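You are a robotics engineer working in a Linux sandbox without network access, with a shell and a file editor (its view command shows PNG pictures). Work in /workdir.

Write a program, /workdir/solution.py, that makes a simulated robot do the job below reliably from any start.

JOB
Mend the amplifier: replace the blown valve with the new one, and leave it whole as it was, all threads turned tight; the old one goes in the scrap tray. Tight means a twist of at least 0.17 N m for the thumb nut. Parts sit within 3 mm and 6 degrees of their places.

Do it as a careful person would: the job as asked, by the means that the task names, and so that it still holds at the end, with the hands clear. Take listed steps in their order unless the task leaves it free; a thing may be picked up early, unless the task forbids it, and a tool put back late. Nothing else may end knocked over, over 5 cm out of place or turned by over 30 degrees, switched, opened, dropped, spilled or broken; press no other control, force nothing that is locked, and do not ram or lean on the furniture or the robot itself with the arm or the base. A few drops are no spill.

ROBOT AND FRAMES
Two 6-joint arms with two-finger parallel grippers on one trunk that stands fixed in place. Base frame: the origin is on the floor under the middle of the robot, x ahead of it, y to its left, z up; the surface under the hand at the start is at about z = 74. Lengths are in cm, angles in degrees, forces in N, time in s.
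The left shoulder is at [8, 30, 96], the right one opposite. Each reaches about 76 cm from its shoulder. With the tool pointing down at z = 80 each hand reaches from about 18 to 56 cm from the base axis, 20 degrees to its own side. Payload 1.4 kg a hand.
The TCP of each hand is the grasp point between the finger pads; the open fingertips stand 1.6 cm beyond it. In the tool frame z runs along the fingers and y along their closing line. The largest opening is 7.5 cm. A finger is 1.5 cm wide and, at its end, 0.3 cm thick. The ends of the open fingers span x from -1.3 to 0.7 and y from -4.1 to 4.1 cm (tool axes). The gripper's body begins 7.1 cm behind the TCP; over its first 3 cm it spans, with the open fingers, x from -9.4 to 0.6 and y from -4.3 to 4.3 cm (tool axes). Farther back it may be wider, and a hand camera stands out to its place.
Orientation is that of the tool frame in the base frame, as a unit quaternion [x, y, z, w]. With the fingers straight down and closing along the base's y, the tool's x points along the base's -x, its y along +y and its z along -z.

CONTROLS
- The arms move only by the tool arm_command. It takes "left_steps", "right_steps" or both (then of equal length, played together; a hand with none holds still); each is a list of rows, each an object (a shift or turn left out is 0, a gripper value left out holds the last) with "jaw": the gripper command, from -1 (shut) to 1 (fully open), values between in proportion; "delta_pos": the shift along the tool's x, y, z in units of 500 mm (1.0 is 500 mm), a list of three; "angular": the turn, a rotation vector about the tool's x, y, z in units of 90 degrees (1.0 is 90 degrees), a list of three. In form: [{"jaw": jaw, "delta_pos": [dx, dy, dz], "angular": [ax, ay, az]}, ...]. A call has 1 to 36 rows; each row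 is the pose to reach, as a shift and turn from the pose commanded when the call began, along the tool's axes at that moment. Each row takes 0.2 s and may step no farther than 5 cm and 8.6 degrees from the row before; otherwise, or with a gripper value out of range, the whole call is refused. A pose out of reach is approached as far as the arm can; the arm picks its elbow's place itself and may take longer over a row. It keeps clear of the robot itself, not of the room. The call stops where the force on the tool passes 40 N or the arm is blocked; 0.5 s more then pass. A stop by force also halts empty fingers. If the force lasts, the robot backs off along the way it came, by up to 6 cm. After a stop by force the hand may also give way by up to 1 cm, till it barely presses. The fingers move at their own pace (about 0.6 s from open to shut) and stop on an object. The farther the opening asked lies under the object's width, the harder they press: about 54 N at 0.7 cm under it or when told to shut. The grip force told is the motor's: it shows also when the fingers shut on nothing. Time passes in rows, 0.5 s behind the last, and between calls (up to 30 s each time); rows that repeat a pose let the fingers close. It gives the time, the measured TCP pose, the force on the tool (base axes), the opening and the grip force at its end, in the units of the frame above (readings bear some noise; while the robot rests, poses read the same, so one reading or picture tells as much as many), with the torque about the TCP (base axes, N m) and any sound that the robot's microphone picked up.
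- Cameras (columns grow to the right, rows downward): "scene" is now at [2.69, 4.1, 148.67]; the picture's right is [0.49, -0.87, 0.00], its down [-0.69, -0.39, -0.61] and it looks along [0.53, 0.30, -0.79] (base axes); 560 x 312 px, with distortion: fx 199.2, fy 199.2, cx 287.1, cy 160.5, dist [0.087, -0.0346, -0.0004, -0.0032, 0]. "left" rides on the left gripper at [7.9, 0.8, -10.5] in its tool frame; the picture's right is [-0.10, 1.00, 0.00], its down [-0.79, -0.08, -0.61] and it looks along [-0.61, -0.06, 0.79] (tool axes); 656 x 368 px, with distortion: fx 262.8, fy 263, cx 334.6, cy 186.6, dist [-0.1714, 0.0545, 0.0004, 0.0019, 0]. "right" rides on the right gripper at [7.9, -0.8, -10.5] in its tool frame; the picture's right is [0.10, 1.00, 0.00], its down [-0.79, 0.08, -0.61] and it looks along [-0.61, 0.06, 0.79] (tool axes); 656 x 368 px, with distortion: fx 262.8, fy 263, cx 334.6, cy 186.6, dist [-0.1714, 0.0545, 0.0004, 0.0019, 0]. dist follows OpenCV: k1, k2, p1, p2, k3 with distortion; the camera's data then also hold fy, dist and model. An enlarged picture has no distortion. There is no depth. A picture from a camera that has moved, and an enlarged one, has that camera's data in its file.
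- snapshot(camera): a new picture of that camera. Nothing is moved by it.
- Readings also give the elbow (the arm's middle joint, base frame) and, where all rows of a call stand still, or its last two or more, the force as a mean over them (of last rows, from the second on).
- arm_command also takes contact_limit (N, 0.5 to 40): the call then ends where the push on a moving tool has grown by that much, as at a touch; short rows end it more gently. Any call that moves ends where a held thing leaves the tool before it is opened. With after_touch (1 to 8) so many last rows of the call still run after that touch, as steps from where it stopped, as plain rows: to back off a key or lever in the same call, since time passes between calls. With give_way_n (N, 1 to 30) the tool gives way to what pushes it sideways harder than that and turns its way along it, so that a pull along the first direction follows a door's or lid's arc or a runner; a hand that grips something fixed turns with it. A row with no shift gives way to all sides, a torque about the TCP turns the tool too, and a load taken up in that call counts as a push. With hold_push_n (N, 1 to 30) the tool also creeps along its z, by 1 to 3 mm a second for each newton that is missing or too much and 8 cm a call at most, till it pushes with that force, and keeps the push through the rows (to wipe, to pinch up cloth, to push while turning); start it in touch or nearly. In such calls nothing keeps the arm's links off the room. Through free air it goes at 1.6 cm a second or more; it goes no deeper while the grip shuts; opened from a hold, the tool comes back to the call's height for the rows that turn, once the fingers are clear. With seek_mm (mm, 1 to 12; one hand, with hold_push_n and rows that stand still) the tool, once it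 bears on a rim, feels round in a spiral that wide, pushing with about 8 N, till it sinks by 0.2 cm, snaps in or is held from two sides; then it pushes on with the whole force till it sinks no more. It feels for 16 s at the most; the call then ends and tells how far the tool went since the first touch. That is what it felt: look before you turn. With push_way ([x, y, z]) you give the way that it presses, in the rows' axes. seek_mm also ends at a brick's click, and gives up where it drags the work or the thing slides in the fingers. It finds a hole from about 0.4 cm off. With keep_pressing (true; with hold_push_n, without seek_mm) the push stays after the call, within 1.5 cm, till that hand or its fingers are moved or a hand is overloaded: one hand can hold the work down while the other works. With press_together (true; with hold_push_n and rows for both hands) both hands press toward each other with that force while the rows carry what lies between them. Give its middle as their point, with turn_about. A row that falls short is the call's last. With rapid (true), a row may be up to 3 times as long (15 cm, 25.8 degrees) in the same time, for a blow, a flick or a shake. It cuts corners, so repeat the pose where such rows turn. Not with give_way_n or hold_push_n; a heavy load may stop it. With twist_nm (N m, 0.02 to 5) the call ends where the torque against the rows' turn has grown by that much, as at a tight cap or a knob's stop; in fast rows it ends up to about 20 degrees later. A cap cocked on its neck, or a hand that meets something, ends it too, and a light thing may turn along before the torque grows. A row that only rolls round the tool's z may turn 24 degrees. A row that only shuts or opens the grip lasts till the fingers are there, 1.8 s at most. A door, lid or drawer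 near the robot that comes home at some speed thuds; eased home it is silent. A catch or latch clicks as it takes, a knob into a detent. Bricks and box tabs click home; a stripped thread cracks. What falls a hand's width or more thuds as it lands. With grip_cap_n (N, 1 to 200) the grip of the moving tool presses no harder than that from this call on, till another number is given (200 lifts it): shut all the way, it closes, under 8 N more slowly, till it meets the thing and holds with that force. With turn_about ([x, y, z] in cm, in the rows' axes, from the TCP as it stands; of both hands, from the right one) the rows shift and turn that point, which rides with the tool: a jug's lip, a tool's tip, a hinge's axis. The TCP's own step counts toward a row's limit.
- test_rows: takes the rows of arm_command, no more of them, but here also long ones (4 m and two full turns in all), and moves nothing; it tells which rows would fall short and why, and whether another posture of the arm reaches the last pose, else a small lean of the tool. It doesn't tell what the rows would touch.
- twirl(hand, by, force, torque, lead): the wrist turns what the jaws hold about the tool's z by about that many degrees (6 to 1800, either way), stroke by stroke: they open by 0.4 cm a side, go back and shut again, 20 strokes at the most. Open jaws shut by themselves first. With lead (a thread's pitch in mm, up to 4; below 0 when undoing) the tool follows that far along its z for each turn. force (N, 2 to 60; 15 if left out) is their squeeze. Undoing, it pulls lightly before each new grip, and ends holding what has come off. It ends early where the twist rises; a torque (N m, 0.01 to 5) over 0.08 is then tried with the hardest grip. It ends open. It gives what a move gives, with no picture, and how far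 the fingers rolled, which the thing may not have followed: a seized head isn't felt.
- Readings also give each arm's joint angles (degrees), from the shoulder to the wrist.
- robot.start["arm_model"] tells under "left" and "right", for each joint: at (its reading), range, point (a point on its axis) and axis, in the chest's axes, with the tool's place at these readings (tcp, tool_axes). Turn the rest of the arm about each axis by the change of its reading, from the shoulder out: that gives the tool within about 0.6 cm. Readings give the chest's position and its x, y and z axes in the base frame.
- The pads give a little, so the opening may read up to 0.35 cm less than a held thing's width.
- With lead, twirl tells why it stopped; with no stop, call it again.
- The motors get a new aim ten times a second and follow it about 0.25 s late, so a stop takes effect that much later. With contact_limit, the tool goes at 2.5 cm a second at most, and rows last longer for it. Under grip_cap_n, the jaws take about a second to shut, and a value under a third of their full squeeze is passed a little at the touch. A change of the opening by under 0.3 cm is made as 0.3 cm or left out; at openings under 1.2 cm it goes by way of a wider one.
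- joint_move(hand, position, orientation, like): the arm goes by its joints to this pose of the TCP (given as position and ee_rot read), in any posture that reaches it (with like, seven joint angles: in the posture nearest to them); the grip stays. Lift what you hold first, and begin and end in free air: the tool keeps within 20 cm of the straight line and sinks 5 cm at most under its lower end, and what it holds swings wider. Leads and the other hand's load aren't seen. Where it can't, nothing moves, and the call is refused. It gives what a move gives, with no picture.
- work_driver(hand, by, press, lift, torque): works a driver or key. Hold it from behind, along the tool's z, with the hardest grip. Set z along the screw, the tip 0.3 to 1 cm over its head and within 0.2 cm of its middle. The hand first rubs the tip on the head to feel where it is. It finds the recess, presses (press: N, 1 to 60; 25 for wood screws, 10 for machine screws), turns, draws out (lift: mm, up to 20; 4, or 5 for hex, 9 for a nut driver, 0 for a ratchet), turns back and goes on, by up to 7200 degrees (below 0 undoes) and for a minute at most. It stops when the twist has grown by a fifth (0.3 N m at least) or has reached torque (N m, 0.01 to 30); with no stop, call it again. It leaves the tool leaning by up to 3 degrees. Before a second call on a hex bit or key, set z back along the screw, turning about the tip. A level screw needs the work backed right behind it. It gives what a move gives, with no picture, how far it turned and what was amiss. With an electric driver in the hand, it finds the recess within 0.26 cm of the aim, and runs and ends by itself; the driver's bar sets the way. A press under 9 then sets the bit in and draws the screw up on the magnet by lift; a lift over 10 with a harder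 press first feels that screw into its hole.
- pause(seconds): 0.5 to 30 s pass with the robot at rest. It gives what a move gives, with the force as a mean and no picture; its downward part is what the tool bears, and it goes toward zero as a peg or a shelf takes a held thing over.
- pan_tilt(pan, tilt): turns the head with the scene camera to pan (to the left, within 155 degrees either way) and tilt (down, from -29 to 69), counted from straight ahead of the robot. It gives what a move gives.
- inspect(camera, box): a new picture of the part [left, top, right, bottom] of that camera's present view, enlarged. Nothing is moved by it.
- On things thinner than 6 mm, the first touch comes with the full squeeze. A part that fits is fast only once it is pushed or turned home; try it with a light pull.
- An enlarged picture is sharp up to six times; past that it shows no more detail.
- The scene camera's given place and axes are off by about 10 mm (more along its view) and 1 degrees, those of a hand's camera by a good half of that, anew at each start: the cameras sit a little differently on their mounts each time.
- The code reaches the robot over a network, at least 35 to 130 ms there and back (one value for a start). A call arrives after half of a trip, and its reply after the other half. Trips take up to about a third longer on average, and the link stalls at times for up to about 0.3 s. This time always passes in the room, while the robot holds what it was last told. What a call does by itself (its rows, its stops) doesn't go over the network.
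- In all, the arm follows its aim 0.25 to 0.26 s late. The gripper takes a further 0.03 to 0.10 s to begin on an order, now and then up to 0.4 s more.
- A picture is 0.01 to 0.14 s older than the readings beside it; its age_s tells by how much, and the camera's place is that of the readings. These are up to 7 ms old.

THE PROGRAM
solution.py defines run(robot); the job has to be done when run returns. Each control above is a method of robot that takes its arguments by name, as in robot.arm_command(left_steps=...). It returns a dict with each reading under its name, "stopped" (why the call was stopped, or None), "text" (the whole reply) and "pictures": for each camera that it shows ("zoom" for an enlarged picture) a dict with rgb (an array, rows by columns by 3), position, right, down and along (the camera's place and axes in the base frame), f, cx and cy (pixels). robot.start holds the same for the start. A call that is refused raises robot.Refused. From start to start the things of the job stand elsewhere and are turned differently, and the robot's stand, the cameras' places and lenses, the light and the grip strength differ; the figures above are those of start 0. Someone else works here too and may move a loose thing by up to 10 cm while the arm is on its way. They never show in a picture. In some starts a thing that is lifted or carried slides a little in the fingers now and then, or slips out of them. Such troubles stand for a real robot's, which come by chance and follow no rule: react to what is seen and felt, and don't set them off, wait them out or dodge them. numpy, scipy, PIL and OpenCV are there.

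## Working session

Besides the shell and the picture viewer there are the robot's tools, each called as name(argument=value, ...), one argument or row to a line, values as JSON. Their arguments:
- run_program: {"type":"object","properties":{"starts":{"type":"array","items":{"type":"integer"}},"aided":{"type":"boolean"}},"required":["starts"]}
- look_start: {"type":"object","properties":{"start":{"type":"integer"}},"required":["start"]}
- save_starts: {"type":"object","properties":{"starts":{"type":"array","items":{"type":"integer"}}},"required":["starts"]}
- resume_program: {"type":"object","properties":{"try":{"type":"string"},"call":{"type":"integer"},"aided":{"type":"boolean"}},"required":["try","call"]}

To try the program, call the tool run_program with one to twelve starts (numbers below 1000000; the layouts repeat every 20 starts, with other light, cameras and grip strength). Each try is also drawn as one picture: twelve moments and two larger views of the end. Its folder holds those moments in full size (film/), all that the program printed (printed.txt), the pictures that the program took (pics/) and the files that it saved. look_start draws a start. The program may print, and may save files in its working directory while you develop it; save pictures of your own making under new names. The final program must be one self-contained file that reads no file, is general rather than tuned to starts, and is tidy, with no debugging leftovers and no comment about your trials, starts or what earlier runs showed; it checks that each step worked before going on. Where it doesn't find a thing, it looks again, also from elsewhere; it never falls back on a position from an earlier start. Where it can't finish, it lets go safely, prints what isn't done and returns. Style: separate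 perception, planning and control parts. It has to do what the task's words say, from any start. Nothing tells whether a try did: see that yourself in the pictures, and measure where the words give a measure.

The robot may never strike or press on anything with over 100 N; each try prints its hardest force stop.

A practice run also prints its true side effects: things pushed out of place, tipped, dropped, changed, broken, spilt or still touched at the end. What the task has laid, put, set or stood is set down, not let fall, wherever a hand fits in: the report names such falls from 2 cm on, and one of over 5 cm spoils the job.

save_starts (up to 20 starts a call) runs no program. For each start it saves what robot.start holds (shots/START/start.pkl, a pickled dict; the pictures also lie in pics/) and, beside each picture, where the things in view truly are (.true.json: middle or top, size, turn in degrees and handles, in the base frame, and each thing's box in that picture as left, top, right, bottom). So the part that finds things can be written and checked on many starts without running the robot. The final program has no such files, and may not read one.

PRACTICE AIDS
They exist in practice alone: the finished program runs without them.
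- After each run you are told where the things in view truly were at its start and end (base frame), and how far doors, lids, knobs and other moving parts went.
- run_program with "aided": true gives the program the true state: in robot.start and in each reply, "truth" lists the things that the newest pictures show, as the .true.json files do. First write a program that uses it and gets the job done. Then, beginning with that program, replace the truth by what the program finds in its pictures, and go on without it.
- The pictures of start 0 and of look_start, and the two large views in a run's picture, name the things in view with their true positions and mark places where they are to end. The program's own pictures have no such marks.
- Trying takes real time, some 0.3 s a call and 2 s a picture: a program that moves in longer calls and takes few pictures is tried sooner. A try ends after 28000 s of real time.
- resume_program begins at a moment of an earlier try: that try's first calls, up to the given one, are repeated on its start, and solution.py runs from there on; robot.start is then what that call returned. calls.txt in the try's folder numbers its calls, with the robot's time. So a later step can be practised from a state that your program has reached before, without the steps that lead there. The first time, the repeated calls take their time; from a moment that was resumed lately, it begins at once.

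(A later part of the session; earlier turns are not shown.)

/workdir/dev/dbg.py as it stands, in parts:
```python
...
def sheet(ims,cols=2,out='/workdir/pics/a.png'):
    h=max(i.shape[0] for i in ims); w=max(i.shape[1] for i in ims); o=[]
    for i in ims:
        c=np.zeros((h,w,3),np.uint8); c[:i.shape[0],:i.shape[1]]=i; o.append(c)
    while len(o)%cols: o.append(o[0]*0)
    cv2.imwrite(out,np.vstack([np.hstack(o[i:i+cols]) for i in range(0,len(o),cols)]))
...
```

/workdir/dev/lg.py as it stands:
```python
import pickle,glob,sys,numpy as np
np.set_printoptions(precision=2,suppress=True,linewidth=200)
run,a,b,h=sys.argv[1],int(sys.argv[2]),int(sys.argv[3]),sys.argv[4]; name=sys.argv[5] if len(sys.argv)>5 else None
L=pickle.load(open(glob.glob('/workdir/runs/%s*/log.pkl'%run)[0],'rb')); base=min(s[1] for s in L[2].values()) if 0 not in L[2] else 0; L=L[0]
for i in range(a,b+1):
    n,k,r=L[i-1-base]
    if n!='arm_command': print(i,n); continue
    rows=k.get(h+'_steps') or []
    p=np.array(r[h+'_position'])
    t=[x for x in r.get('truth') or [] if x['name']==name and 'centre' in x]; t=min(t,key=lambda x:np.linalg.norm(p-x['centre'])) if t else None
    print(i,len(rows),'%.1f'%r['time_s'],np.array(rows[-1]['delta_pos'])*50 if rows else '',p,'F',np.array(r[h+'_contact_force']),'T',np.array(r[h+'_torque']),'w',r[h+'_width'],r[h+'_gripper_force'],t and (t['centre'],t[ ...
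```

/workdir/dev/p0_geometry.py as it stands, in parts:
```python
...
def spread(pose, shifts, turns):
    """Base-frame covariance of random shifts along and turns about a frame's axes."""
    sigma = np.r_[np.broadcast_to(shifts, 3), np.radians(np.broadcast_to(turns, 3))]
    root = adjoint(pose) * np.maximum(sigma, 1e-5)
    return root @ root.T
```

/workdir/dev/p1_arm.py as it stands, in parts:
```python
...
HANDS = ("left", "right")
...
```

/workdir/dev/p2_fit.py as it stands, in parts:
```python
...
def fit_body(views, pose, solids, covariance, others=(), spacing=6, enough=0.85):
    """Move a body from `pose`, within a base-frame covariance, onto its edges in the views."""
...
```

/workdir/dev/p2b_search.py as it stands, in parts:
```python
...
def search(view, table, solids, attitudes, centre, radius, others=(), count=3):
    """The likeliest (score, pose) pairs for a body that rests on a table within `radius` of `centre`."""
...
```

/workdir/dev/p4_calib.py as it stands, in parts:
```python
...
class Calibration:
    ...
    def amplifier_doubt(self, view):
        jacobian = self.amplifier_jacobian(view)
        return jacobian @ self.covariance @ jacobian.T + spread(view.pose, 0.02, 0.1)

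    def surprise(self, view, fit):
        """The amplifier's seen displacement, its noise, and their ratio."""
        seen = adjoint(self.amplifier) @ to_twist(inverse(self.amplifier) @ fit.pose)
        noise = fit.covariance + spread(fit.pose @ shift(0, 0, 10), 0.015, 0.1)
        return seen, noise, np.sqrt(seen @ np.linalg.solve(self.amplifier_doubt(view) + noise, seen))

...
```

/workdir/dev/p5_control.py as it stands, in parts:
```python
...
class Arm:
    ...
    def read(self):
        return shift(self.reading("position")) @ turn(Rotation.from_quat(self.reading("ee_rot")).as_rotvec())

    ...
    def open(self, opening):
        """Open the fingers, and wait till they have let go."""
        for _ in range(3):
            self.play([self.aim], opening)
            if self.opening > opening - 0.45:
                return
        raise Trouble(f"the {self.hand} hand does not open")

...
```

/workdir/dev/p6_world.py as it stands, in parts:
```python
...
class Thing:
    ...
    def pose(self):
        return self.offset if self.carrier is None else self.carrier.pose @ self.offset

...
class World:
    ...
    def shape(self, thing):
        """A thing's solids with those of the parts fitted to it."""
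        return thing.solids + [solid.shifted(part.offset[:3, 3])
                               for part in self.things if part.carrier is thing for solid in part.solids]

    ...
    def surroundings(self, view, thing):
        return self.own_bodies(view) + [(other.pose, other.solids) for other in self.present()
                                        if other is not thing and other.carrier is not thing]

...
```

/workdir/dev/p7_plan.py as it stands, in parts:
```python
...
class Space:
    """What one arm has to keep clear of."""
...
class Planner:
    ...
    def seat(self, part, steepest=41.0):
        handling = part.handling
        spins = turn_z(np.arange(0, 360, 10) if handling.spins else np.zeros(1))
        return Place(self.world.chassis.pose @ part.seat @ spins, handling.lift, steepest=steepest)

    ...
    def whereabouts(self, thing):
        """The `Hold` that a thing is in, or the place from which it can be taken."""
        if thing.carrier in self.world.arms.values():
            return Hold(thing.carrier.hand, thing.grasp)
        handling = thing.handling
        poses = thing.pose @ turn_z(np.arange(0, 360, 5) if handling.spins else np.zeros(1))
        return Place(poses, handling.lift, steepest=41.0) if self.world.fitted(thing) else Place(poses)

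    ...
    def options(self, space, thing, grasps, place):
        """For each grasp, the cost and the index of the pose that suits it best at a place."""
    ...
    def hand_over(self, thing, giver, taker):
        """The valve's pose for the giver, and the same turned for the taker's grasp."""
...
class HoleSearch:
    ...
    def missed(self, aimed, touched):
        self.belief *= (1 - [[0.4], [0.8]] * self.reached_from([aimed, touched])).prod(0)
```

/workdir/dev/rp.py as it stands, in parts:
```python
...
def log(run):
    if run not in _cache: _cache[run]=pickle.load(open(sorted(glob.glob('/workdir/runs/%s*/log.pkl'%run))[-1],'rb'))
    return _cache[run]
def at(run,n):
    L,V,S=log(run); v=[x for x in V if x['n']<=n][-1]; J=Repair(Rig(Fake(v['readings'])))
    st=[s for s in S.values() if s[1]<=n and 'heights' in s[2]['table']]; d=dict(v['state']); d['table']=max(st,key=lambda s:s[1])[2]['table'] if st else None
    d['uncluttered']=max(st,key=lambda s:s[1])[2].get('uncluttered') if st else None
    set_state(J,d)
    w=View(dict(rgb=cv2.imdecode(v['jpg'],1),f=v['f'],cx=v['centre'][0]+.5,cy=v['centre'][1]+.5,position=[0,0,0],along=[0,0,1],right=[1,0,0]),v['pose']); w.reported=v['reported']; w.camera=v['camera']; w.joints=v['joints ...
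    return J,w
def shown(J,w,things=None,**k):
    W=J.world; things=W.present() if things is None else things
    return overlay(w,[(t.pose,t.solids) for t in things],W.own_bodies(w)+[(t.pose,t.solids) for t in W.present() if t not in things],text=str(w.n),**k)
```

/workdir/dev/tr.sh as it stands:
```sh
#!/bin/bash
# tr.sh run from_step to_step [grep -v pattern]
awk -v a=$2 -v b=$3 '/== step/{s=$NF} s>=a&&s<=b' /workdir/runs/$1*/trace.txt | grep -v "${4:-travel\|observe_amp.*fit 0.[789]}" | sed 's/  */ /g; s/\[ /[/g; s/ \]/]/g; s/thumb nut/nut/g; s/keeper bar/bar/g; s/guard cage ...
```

```bash
cd /workdir/dev; cat > t.py <<'EOF'
exec(open('/workdir/dev/rp.py').read())
ims=[]
J,w=at('031_start44',672); ims.append(shown(J,w,[J.world.chassis,J.world.cage]))
W=J.world; c=J.calibration
doubt = 2 * c.amplifier_doubt(w) + spread(w.pose, 0.1, 0.3)
f=fit_body([w], c.amplifier, W.shape(W.chassis), doubt, W.surroundings(w, W.chassis)); print(f.support,f.amount,c.surprise(w,f)[2])
J,w=at('031_start44',673+0); 
L,V,S=log('031_start44'); print([(v['n'],v['camera']) for v in V if 660<v['n']<700])
J,w=at('031_start54',356); W=J.world; P=J.planner
print(W.bar.pose.round(1),W.bar.grasp)
for hand in HANDS:
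    sp=Space(W,hand,[W.bar]); g=W.bar.handling.grasps
    print(hand,P.options(sp,W.bar,g,P.whereabouts(W.bar))[0].round(1)); print(P.options(sp,W.bar,g,P.seat(W.bar))[0].round(1))
J2,w=at('031_start54',365); ims.append(shown(J2,w))
sheet([cv2.resize(i,(800,450)) for i in ims],2)
EOF
python3 t.py; grep -n "bar" ../runs/031_start54/trace.txt | head -16 | cut -c1-170
```

```text
0.7191011235955056 23.04 1.1314773446908903
[(661, 'right'), (672, 'right'), (677, 'scene'), (678, 'scene'), (682, 'scene'), (684, 'right'), (689, 'scene'), (690, 'scene'), (694, 'scene'), (696, 'right')]
[[ -1.    0.    0.   49.1]
 [ -0.   -1.    0.  -28.8]
 [  0.    0.    1.   73.7]
 [  0.    0.    0.    1. ]] 23
left [inf inf inf inf inf inf inf inf inf inf inf inf inf inf inf inf inf inf inf inf inf inf inf inf]
[ inf  inf  inf  9.9  9.7  9.3  8.7  8.2  8.3  8.6  8.9  9.4  6.3  5.9  6.2  7.3  8.5  9.4 10.2  inf  inf  inf  inf  inf]
right [ inf  inf  inf  inf  inf  inf  inf  inf  inf  inf  inf  inf  inf  inf 12.2  9.1  inf  inf  inf  inf  inf  inf  inf  inf]
[ inf  inf  inf  inf  inf  inf  inf  inf  inf  inf  inf  inf  inf  inf  inf  inf  inf  inf  inf  inf  inf  inf 10.1  7.4]
50:  44   56.1     transfer(new valve, ., (thumb nut,thumb nut,guard cage,keeper bar)) -> r9 cost 18.0  
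159: 190  314.3 take_off(keeper bar)
160: 190  314.3   transfer(keeper bar, .) -> r23 cost 8.7  
161: 190  314.3   bring(keeper bar, .)
162: 190  314.3     transfer(keeper bar, .) -> r23 cost 8.7  
163: 190  314.3     grasp(keeper bar, r23, @[44.5  9.2 88.2])
168: 200  330.0       -> True keeper bar at [44.63  9.28 88.59] err [-0.87  0.28 -0.01] tilt 0.0/0 
170: 202  330.0     fit_gripped(view202, keeper bar, 0.25, 2.50) -> fit 0.88/144  
171: 202  330.0     bias [ 0.05  0.03 -0.   -0.2   0.03  0.12] keeper bar at [44.64  9.28 88.58] err [-0.86  0.28 -0.02] tilt 0.0/0
172: 202  330.0     lift(right, keeper bar)
173: 204  333.6       ->  keeper bar at [44.64  9.22 93.68] err [-0.76  0.32 -0.02] tilt 0.3/0 
174: 204  333.6     transfer(keeper bar, .) -> r23 cost 1.2  
176: 206  339.5     fit_gripped(view206, keeper bar, 0.25, 2.50) -> fit 0.87/187  
177: 206  339.5   sight_load(right, keeper bar) ->  keeper bar at [ 48.8  -28.67  78.74] err [-1.   -0.27 -0.36] tilt 1.0/1 
178: 206  339.5   set_down(right, keeper bar, @[ 49.  -29.   74.4])
179: 213  348.9     release(right, keeper bar) ->  keeper bar at [ 49.22 -28.85  73.97] err [-1.08 -0.25 -0.43] tilt 0.5/0 
```

View /workdir/pics/a.png

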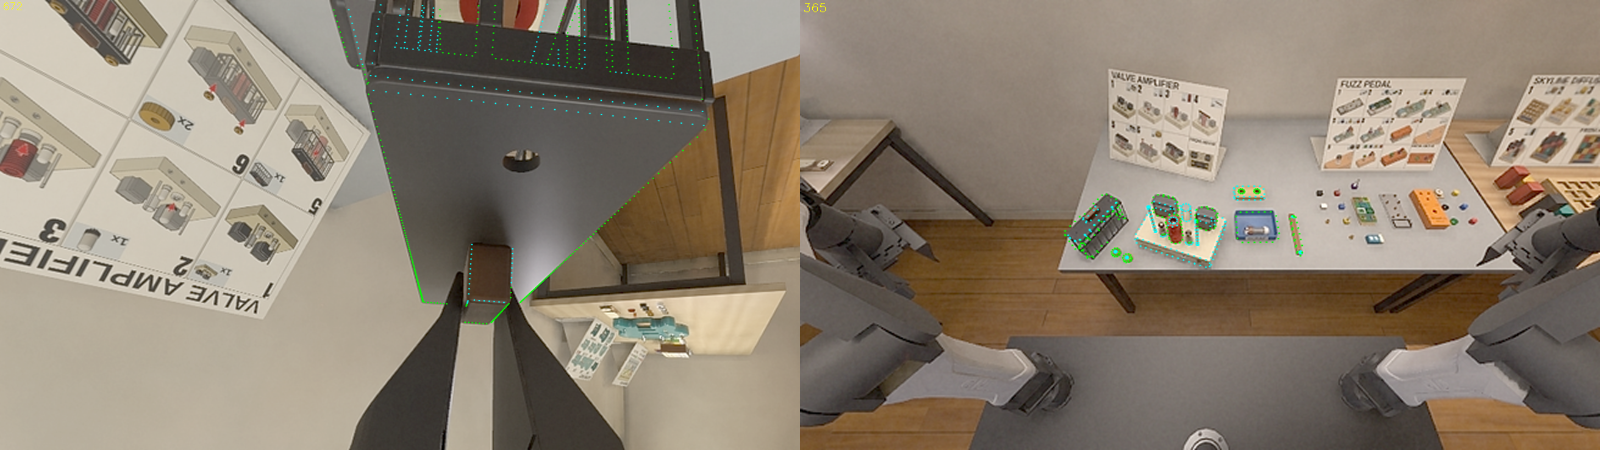

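```bash
cd /workdir/dev; cat > sm.py <<'EOF'
#!/usr/bin/env python3
"""sm.py RUN: per-step summary: misses (m), wiggles (w), troubles (T), time"""
import sys,glob,re
for d in sorted(glob.glob('/workdir/runs/%s*/trace.txt'%sys.argv[1])):
    out={}; st=None; t0={}
    for l in open(d):
        m=re.search(r'== step (\d+)',l)
        if m: st=int(m.group(1)); out[st]={'m':0,'w':0,'T':0,'r':0,'h':0}
        elif st is not None:
            o=out[st]; o['m']+='missed(' in l; o['w']+=' wiggle ' in l; o['T']+='TROUBLE' in l; o['r']+=bool(re.search(r' rescue\([^)]*\)$',l.rstrip())); o['h']+='hand_over(' in l
    print(d.split('/')[-2],' '.join('%d:%s'%(s,''.join(k+str(v) for k,v in o.items() if v)) for s,o in out.items() if any(o.values())))
EOF
chmod +x sm.py; ./sm.py 023; ./sm.py 026; ./sm.py 031; grep -h "lower (1.75\|lower (1.70" -A3 ../runs/026*/trace.txt ../runs/031*/trace.txt | grep "lower\|missed" | cut -c1-130 | head -60
```

```text
023_start10 9:w2 10:w1 11:T5
023_start3 2:T1 7:h1 9:w1 10:w2 11:T5
023_start6 2:T1 7:h1 9:m3w4 10:w1
023_start7 2:T1 6:h1 7:m1h1 9:w1 10:m3w2
026_start25 6:h1 7:T2r2h1 9:m4w4 10:w1
026_start31 7:m8r1h1 9:w2 10:w1
026_start38 7:h1 8:m1 9:w1 10:m1w1 11:m1
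026_start40 1:T1 6:h1 7:m4T1r1h2 9:w2 10:w1
031_start42 7:r1h1 9:m2w2 10:w1
031_start44 7:m28T1h1 9:w2T1r2 10:T6
031_start48 7:m6h2 9:m14w9 10:m2w1
031_start54 9:T6r6
 325  514.2     lower (1.75,2.35) -> [0.1  0.05 2.23] F [ 1.4 -0.9  0.3] [([43.8, 12.5, 85.8], 2)]
 333  521.9     lower (-0.60,0.68) -> [0.12 0.03 0.03] F [-0.4 -0.8  3.7] [([43.7, 12.6, 83.7], 2)]
 504  737.7     lower (1.70,2.30) -> [-0.   -0.15  1.34] F [ 3.9 -1.5  0.4] [([43.0, 6.0, 92.0], 1)]
 512  745.3     lower (0.00,0.95) -> [0.2  0.07 0.52] F [ 7.4 -5.1  4.3] [([43.2, 5.9, 91.2], 0)]
 600  898.0     lower (1.70,2.30) -> [-0.   -0.28  1.5 ] F [ 0.6 -0.9 -0.2] [([44.0, 19.6, 92.2], 1)]
 607  904.7     lower (0.00,0.95) -> [ 0.1  -0.07  0.51] F [ 1.2 -1.   1. ] [([44.2, 19.5, 91.2], 0)]
 322  494.2     lower (1.75,2.35) -> [ 0.04 -0.24  2.  ] F [-0.4 -0.7  0. ] [([41.1, 7.5, 85.5], 2)]
 329  500.0     missed([0. 0.], [-0.18  0.39]) -> None  
 332  503.5     missed([ 0.   -0.08], [-0.05  0.02]) -> None  
 513  714.2     lower (1.70,2.30) -> [ 0.   -0.09  1.79] F [ 2.7 -2.1  1. ] [([43.2, 1.1, 92.6], 1)]
 520  720.1     lower (0.00,0.95) -> [-0.04  0.01  0.38] F [ 3.9 -1.6  2. ] [([43.3, 1.1, 91.2], 0)]
 615  874.3     lower (1.70,2.30) -> [ 0.08 -0.32  1.75] F [0.4 0.  0.7] [([38.9, 13.9, 92.5], 1)]
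 622  880.2     lower (0.00,0.95) -> [0.01 0.14 0.53] F [ 1.8 -0.9  3.3] [([39.3, 14.1, 91.2], 0)]
 294  457.8     lower (1.75,2.35) -> [-0.06 -0.04  1.99] F [-0.1 -0.1  0.5] [([44.7, 12.8, 85.5], 3)]
 299  462.5     lower (-0.60,0.68) -> [-0.09 -0.03  0.12] F [ 2.  -0.7  6. ] [([44.7, 12.9, 83.6], 3)]
 450  641.9     lower (1.70,2.30) -> [-0.02 -0.07  1.08] F [ 4.2 -2.2  0.7] [([47.2, 6.5, 91.7], 1)]
 457  647.8     missed([0. 0.], [0.   0.07]) -> None  
 463  653.7     lower (0.00,0.95) -> [ 0.13 -0.12  0.57] F [ 3.8 -3.3  4.5] [([47.3, 6.5, 91.2], 0)]
 549  801.5     lower (1.70,2.30) -> [-0.06 -0.26  2.06] F [1.1 0.6 0. ] [([41.9, 19.1, 92.6], 0)]
 556  807.5     lower (0.00,0.95) -> [0.04 0.11 0.78] F [-0.2 -0.2  0.1] [([42.3, 19.1, 91.4], 1)]
 352  541.7     lower (1.75,2.35) -> [ 0.01 -0.03  1.94] F [-0.1 -1.   0.1] [([43.7, 13.2, 85.6], 2)]
 359  547.5     missed([0. 0.], [0.1 0.2]) -> None  
 364  552.5     missed([-0.08 -0.08], [0.05 0.12]) -> None  
 536  758.3     lower (1.70,2.30) -> [ 0.11 -0.19  1.4 ] F [ 3.7 -2.1  0.8] [([44.4, 6.3, 91.9], 1)]
 544  765.3     lower (0.00,0.95) -> [-0.07 -0.04  0.67] F [ 4.  -1.1  3. ] [([44.5, 6.5, 91.2], 0)]
 630  912.0     lower (1.70,2.30) -> [ 0.08 -0.13  1.83] F [-0.1 -0.4  0.6] [([42.9, 20.0, 92.5], 1)]
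 636  917.3     lower (0.00,0.95) -> [ 0.1  -0.09  0.61] F [0.6 0.6 1.1] [([43.0, 20.0, 91.2], 0)]
 302  482.3     lower (1.75,2.35) -> [-0.    0.    1.96] F [-0.1 -0.5  1. ] [([46.8, 19.5, 85.5], 2)]
 307  487.4     lower (-0.60,0.68) -> [-0.06  0.05  0.09] F [2.5 0.3 5.2] [([46.8, 19.5, 83.6], 2)]
 466  687.5     lower (1.70,2.30) -> [ 0.11 -0.09  1.47] F [ 3.  -1.8  0.6] [([45.6, 12.8, 92.0], 1)]
 473  694.0     lower (0.00,0.95) -> [ 0.11 -0.09  0.66] F [ 1.2 -0.6  1.2] [([45.6, 12.9, 91.2], 0)]
 561  842.2     lower (1.70,2.30) -> [-0.05 -0.13  1.41] F [-0.2 -0.6 -0.5] [([48.0, 26.5, 92.0], 1)]
 567  847.9     lower (0.00,0.95) -> [ 0.02 -0.03  0.65] F [2.1 0.6 1.8] [([48.0, 26.3, 91.2], 0)]
 336  489.0     lower (1.75,2.35) -> [0.14 0.02 1.9 ] F [-0.3 -0.4  0.1] [([46.6, -9.1, 85.3], 1)]
 343  494.5     missed([0. 0.], [-0.47  0.42]) -> None  
 349  500.4     missed([0. 0.], [-0.25  0.36]) -> None  
 438  602.9     lower (1.75,2.35) -> [0.18 0.12 1.85] F [-0.1  0.   1. ] [([46.8, -9.2, 85.1], 1)]
 445  608.6     missed([0. 0.], [-0.54  0.68]) -> None  
 451  614.6     missed([0. 0.], [-0.52  0.61]) -> None  
 287  443.7     lower (1.75,2.35) -> [-0.01  0.04  1.89] F [ 0.  -0.2  0.7] [([44.9, 27.6, 85.3], 1)]
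 290  446.2     missed([0. 0.], [-0.06  0.14]) -> None  
 294  450.4     missed([ 0.08 -0.17], [ 0.02 -0.09]) -> None  
 575  794.6     lower (1.70,2.30) -> [0.02 0.11 1.88] F [ 1.1 -0.2  0.6] [([46.2, 21.1, 92.5], 0)]
 582  800.8     lower (0.00,0.95) -> [ 0.12 -0.03  0.6 ] F [ 0.  -1.1  1.8] [([46.1, 21.0, 91.2], 0)]
 673  947.5     lower (1.70,2.30) -> [-0.08 -0.08  1.81] F [ 0.6  0.7 -0.1] [([43.5, 34.5, 92.4], 0)]
 680  953.6     lower (0.00,0.95) -> [0.08 0.01 0.61] F [-1.1 -0.2  1.3] [([43.6, 34.3, 91.2], 0)]
 286  464.4     lower (1.75,2.35) -> [-0.08 -0.14  2.02] F [-1.   0.  -0.2] [([45.6, 9.2, 85.4], 1)]
 291  469.7     lower (-0.60,0.68) -> [ 0.06 -0.01  0.29] F [-1.1  0.2  1.6] [([45.6, 9.0, 83.6], 0)]
```

```bash
cd /workdir/dev; python3 lg.py 031_start48 286 318 left "new valve" | cut -d'T' -f1,2 | sed -E 's/T \[[^]]*\]//; s/ +/ /g' | cut -c1-150; W=170 ./tr.sh 031_start48 9 10 'fit_resting\|fit_gripped\|travel' | sed -n 9,48p
```

```text
286 3 442.5 [0.47 0.05 1.31] [44.71 28.01 88.71] F [0.8 0.1 0.5] w 2.8 22.8 ([44.8, 27.6, 86.6], -37.0, 2) 
287 3 443.7 [0.42 0.04 1.15] [44.79 27.97 87.43] F [ 0. -0.2 0.7] w 2.8 22.0 ([44.9, 27.6, 85.3], -37.0, 1) 
288 inspect
289 1 444.6 [-0.05 -0.01 0.03] [44.75 27.91 87.29] F [-3.1 -0.1 -0.1] w 2.8 22.3 ([44.8, 27.6, 85.2], -37.0, 1) 
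290 5 446.2 [0.48 0.05 1.3 ] [44.89 28. 86.72] F [-0.2 0.4 8.1] w 2.8 22.7 ([45.0, 27.6, 84.7], -37.0, 2) 
291 3 447.3 [-0.46 -0.21 -1.13] [44.67 27.88 86.79] F [-2.8 -0.9 -1.5] w 2.8 22.8 ([44.7, 27.6, 84.7], -37.0, 1) 
292 1 448.1 [-0.14 -0.05 -0.27] [44.54 27.84 86.84] F [ 0.7 0.4 -1.9] w 2.8 22.8 ([44.6, 27.6, 84.7], -37.0, 1) 
293 1 448.9 [-0.13 0.07 -0.23] [44.64 27.81 87.16] F [ 0.1 -0.5 -1.4] w 2.8 22.6 ([44.7, 27.5, 85.0], -37.0, 2) 
294 5 450.4 [0.48 0.05 1.31] [44.68 27.89 86.57] F [5.6 2.6 2.8] w 2.8 22.5 ([44.7, 27.7, 84.5], -37.0, 2) 
295 3 451.6 [-0.63 0.26 -1.1 ] [45.01 27.87 87.4 ] F [-2.2 -1.3 -1.3] w 2.8 22.6 ([45.1, 27.6, 85.3], -37.0, 2) 
296 1 452.4 [ 0.03 -0.04 0.4 ] [45.09 27.68 87.29] F [-5.8 1. 0. ] w 2.8 22.3 ([45.2, 27.5, 85.2], -37.0, 2) 
297 1 453.1 [ 0.17 -0.04 0.24] [44.94 27.7 86.83] F [ 6.8 0.9 -0.9] w 2.8 22.5 ([45.0, 27.5, 84.7], -37.0, 1) 
298 1 453.9 [-0.03 0.07 -0.13] [44.94 27.6 86.81] F [-0.8 -0.2 -0.4] w 2.8 22.8 ([45.0, 27.2, 84.7], -38.0, 2) 
299 1 454.6 [ 0.04 0.1 -0.18] [45.02 27.73 86.87] F [8.3 0.1 0.5] w 2.8 22.8 ([45.1, 27.2, 84.7], -38.0, 2) 
300 6 456.4 [0.48 0.05 1.32] [45.12 27.72 86.74] F [ 2.8 -0.2 8.9] w 2.8 22.6 ([45.2, 27.2, 84.7], -37.0, 2) 
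301 3 457.6 [ 0.05 -0.2 -1.67] [44.9 28.14 87.05] F [ 3.5 -0.6 -2.2] w 2.8 22.3 ([45.0, 27.7, 84.9], -37.0, 2) 
302 1 458.3 [ 0.15 -0.16 -0.14] [44.58 28.22 87.17] F [ 3.3 -0.9 0.3] w 2.8 22.6 ([44.7, 27.8, 85.0], -37.0, 2) 
303 1 459.1 [0.03 0.09 0.01] [44.57 28.32 87.15] F [ 4.7 0.6 -0.2] w 2.8 22.6 ([44.6, 27.9, 85.0], -38.0, 1) 
304 1 459.9 [-0.06 0.07 0.03] [44.57 28.35 87.11] F [-5.1 -1. -1.2] w 2.8 22.7 ([44.6, 27.9, 85.0], -38.0, 1) 
305 1 460.7 [-0.09 0.05 0. ] [44.67 28.36 87.21] F [-4.2 -1. -1.7] w 2.8 22.4 ([44.7, 27.9, 85.1], -38.0, 1) 
306 6 462.4 [0.47 0.04 1.32] [44.88 28.34 86.73] F [ 1.8 -0.3 5.8] w 2.8 22.8 ([45.0, 27.9, 84.7], -38.0, 2) 
307 3 463.6 [-0.99 -0.23 -1.12] [44.5 27.91 86.96] F [ 6.7 0.3 -1.8] w 2.8 22.7 ([44.6, 27.7, 84.8], -38.0, 1) 
308 1 464.4 [-0.28 0.08 -0.07] [44.77 27.66 87.28] F [-0.9 0.8 -0.9] w 2.8 23.4 ([44.9, 27.4, 85.2], -38.0, 2) 
309 1 465.3 [ 0.1 -0.06 0.1 ] [44.73 27.81 87.24] F [-6.7 -1.3 -1.6] w 2.8 22.8 ([44.8, 27.4, 85.2], -37.0, 2) 
310 1 466.1 [-0.04 -0.07 0.12] [44.81 27.55 87.19] F [3.8 1.1 0.2] w 2.8 22.3 ([44.9, 27.3, 85.1], -37.0, 2) 
311 1 466.8 [ 0.17 -0.06 -0.01] [44.77 27.73 87.18] F [ 2.6 -0.7 -1.3] w 2.8 22.3 ([44.8, 27.3, 85.1], -38.0, 2) 
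312 6 468.6 [0.47 0.05 1.32] [44.72 27.64 86.75] F [2.7 0.4 5.9] w 2.8 22.5 ([44.8, 27.3, 84.7], -38.0, 2) 
313 3 469.8 [-0.08 -0.06 -1.48] [44.38 27.97 86.85] F [-1.6 -0.8 -2.4] w 2.8 22.6 ([44.4, 27.5, 84.7], -38.0, 1) 
314 1 470.5 [-0.04 0.15 -0.28] [44.39 27.98 87.09] F [ 1.6 -1. -1.2] w 2.8 22.7 ([44.5, 27.5, 85.0], -38.0, 1) 
315 1 471.3 [ 0.03 0.15 -0.08] [44.56 28.17 87.21] F [ 0.9 -0.7 0.1] w 2.8 23.0 ([44.6, 27.7, 85.1], -38.0, 1) 
316 6 473.0 [0.48 0.04 1.32] [44.88 28.2 86.73] F [ 1.2 -0.9 6.8] w 2.8 22.4 ([45.0, 27.7, 84.7], -38.0, 2) 
317 3 474.2 [-0.53 -0.14 -1.28] [44.45 28.12 86.92] F [ 0.6 0.1 -1.4] w 2.8 22.5 ([44.5, 27.7, 84.8], -38.0, 1) 
318 1 475.0 [-0.17 -0.04 -0.15] [44.56 28.01 87.26] F [ 0.9 -0.3 -1.8] w 2.8 22.4 ([44.6, 27.7, 85.1], -37.0, 1) 
 387 556.7 lift(left, bar)
 389 559.3 -> bar at [35.59 39.85 78.69] err [0.19 0.45 0.09] tilt 0.9/0 
 389 559.3 transfer(bar, .) -> l13 cost 5.0 
 389 559.3 mate(left, bar, @[45.6 27.9 88.1])
 391 564.0 observe_amplifier(view391) -> fit 0.96/229 
 392 564.0 sight_load(left, bar) -> bar at [45.71 28.15 93.52] err [0.71 0.25 0.02] tilt 0.6/1 
 394 566.3 lower (3.50,4.10) -> [-0.2 0.02 3.66] F [0.7 1.3 0.] [([44.9, 27.8, 92.2], 1)]
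 395 566.3 observe_amplifier(view395) -> fit 0.96/230 
 402 576.4 wiggle (2.34,0.30) -> [-0.03 0.02 2.24] F [1. 0.2 0.1] [([44.9, 27.6, 90.8], 0)]
 403 577.4 lower (2.20,2.80) -> [-0.02 0.02 2.23] F [-0.5 -0.2 -0.6] [([44.9, 27.6, 90.8], 0)]
 406 584.7 wiggle (1.08,0.30) -> [-0.05 0.02 1.78] F [-5. 1.2 2.3] [([44.9, 27.6, 90.4], 0)]
 406 584.7 missed([-0.03 0.02], [-0.05 0.02]) -> None 
 412 590.4 missed([0.06 -0.03], [-0.03 0.03]) -> None 
 419 601.4 wiggle (1.05,0.50) -> [-0.08 0.03 1.79] F [2. 0.7 3.2] [([44.9, 27.6, 90.4], 0)]
 419 601.4 missed([-0.12 -0.11], [-0.08 0.03]) -> None 
 425 607.0 missed([0.1 0.1], [-0.01 0.07]) -> None 
 432 618.3 wiggle (1.06,0.70) -> [0.02 -0.05 1.8] F [3.4 4. 3.3] [([44.8, 27.6, 90.4], 1)]
 432 618.3 missed([0.06 -0.16], [0.02 -0.05]) -> None 
 438 624.1 missed([-0.2 0.1], [-0.07 0.06]) -> None 
 445 635.0 wiggle (1.04,0.70) -> [0.02 0.07 1.74] F [-1.7 1.5 3.7] [([44.9, 27.6, 90.4], 0)]
 445 635.0 missed([-0.03 0.23], [0.02 0.07]) -> None 
 451 640.9 missed([-0.2 -0.11], [-0.16 0.]) -> None 
 458 651.9 wiggle (1.06,0.70) -> [0.06 0.03 1.75] F [-1. 3.4 2.8] [([44.9, 27.6, 90.4], 0)]
 458 651.9 missed([0.19 0.02], [0.06 0.03]) -> None 
 464 657.6 missed([-0.03 -0.2], [-0.02 -0.15]) -> None 
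 471 668.5 wiggle (0.99,0.70) -> [0.04 0.05 1.76] F [0.2 1.6 3.5] [([44.9, 27.6, 90.4], 0)]
 471 668.5 missed([-0.12 0.23], [0.04 0.05]) -> None 
 477 674.3 missed([0.1 0.23], [0.06 0.08]) -> None 
 484 685.3 wiggle (1.03,0.70) -> [0.14 0.04 1.76] F [-1.9 1.9 1.2] [([44.9, 27.6, 90.4], 1)]
 484 685.3 missed([0.23 -0.11], [0.14 0.04]) -> None 
 490 691.2 missed([-0.25 0.15], [-0.14 0.08]) -> None 
 497 698.7 lower (-0.60,0.90) -> [-0.3 -0.04 0.] F [0.7 0.4 1.3] [([44.8, 27.7, 88.7], 0)]
 498 703.7 wiggle (-0.60,0.30) -> [-0.23 -0.05 -0.03] F [-2.6 -0.5 0.] [([44.8, 27.7, 88.7], 0)]
 499 704.5 -> bar at [45.53 27.93 88.47] err [0.73 0.23 -0.23] tilt 0.0/0 
 502 708.1 release(left, bar, amplifier) -> bar at [45.53 27.93 88.47] err [0.73 0.23 -0.13] tilt 0.0/0 
 502 708.1 check_seated(left, bar)
 503 708.1 observe_amplifier(view503) -> fit 0.93/374 
 504 708.1 fit_seated(view504, bar) -> fit 0.94/145 
 504 708.1 == step 10
 504 708.1 fit_part(cage)
```

```bash
cd /workdir/dev; wc -l p*.py; ls /workdir/runs | tail -20
```

```text
   141 p0_geometry.py
    60 p1_arm.py
   433 p2_fit.py
   167 p2b_search.py
   131 p3_models.py
   113 p4_calib.py
   178 p5_control.py
   288 p6_world.py
   643 p7_plan.py
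   764 p8_skills.py
    28 pl1.py
    26 pl2.py
    28 pl2b.py
    14 pl3.py
  3014 total
024_start8
025_start12
025_start2
025_start4
025_start8
026_start25
026_start31
026_start38
026_start40
027_start14
027_start2
027_start4
027_start8
028_start3
029_start3
030_start3
031_start42
031_start44
031_start48
031_start54
```

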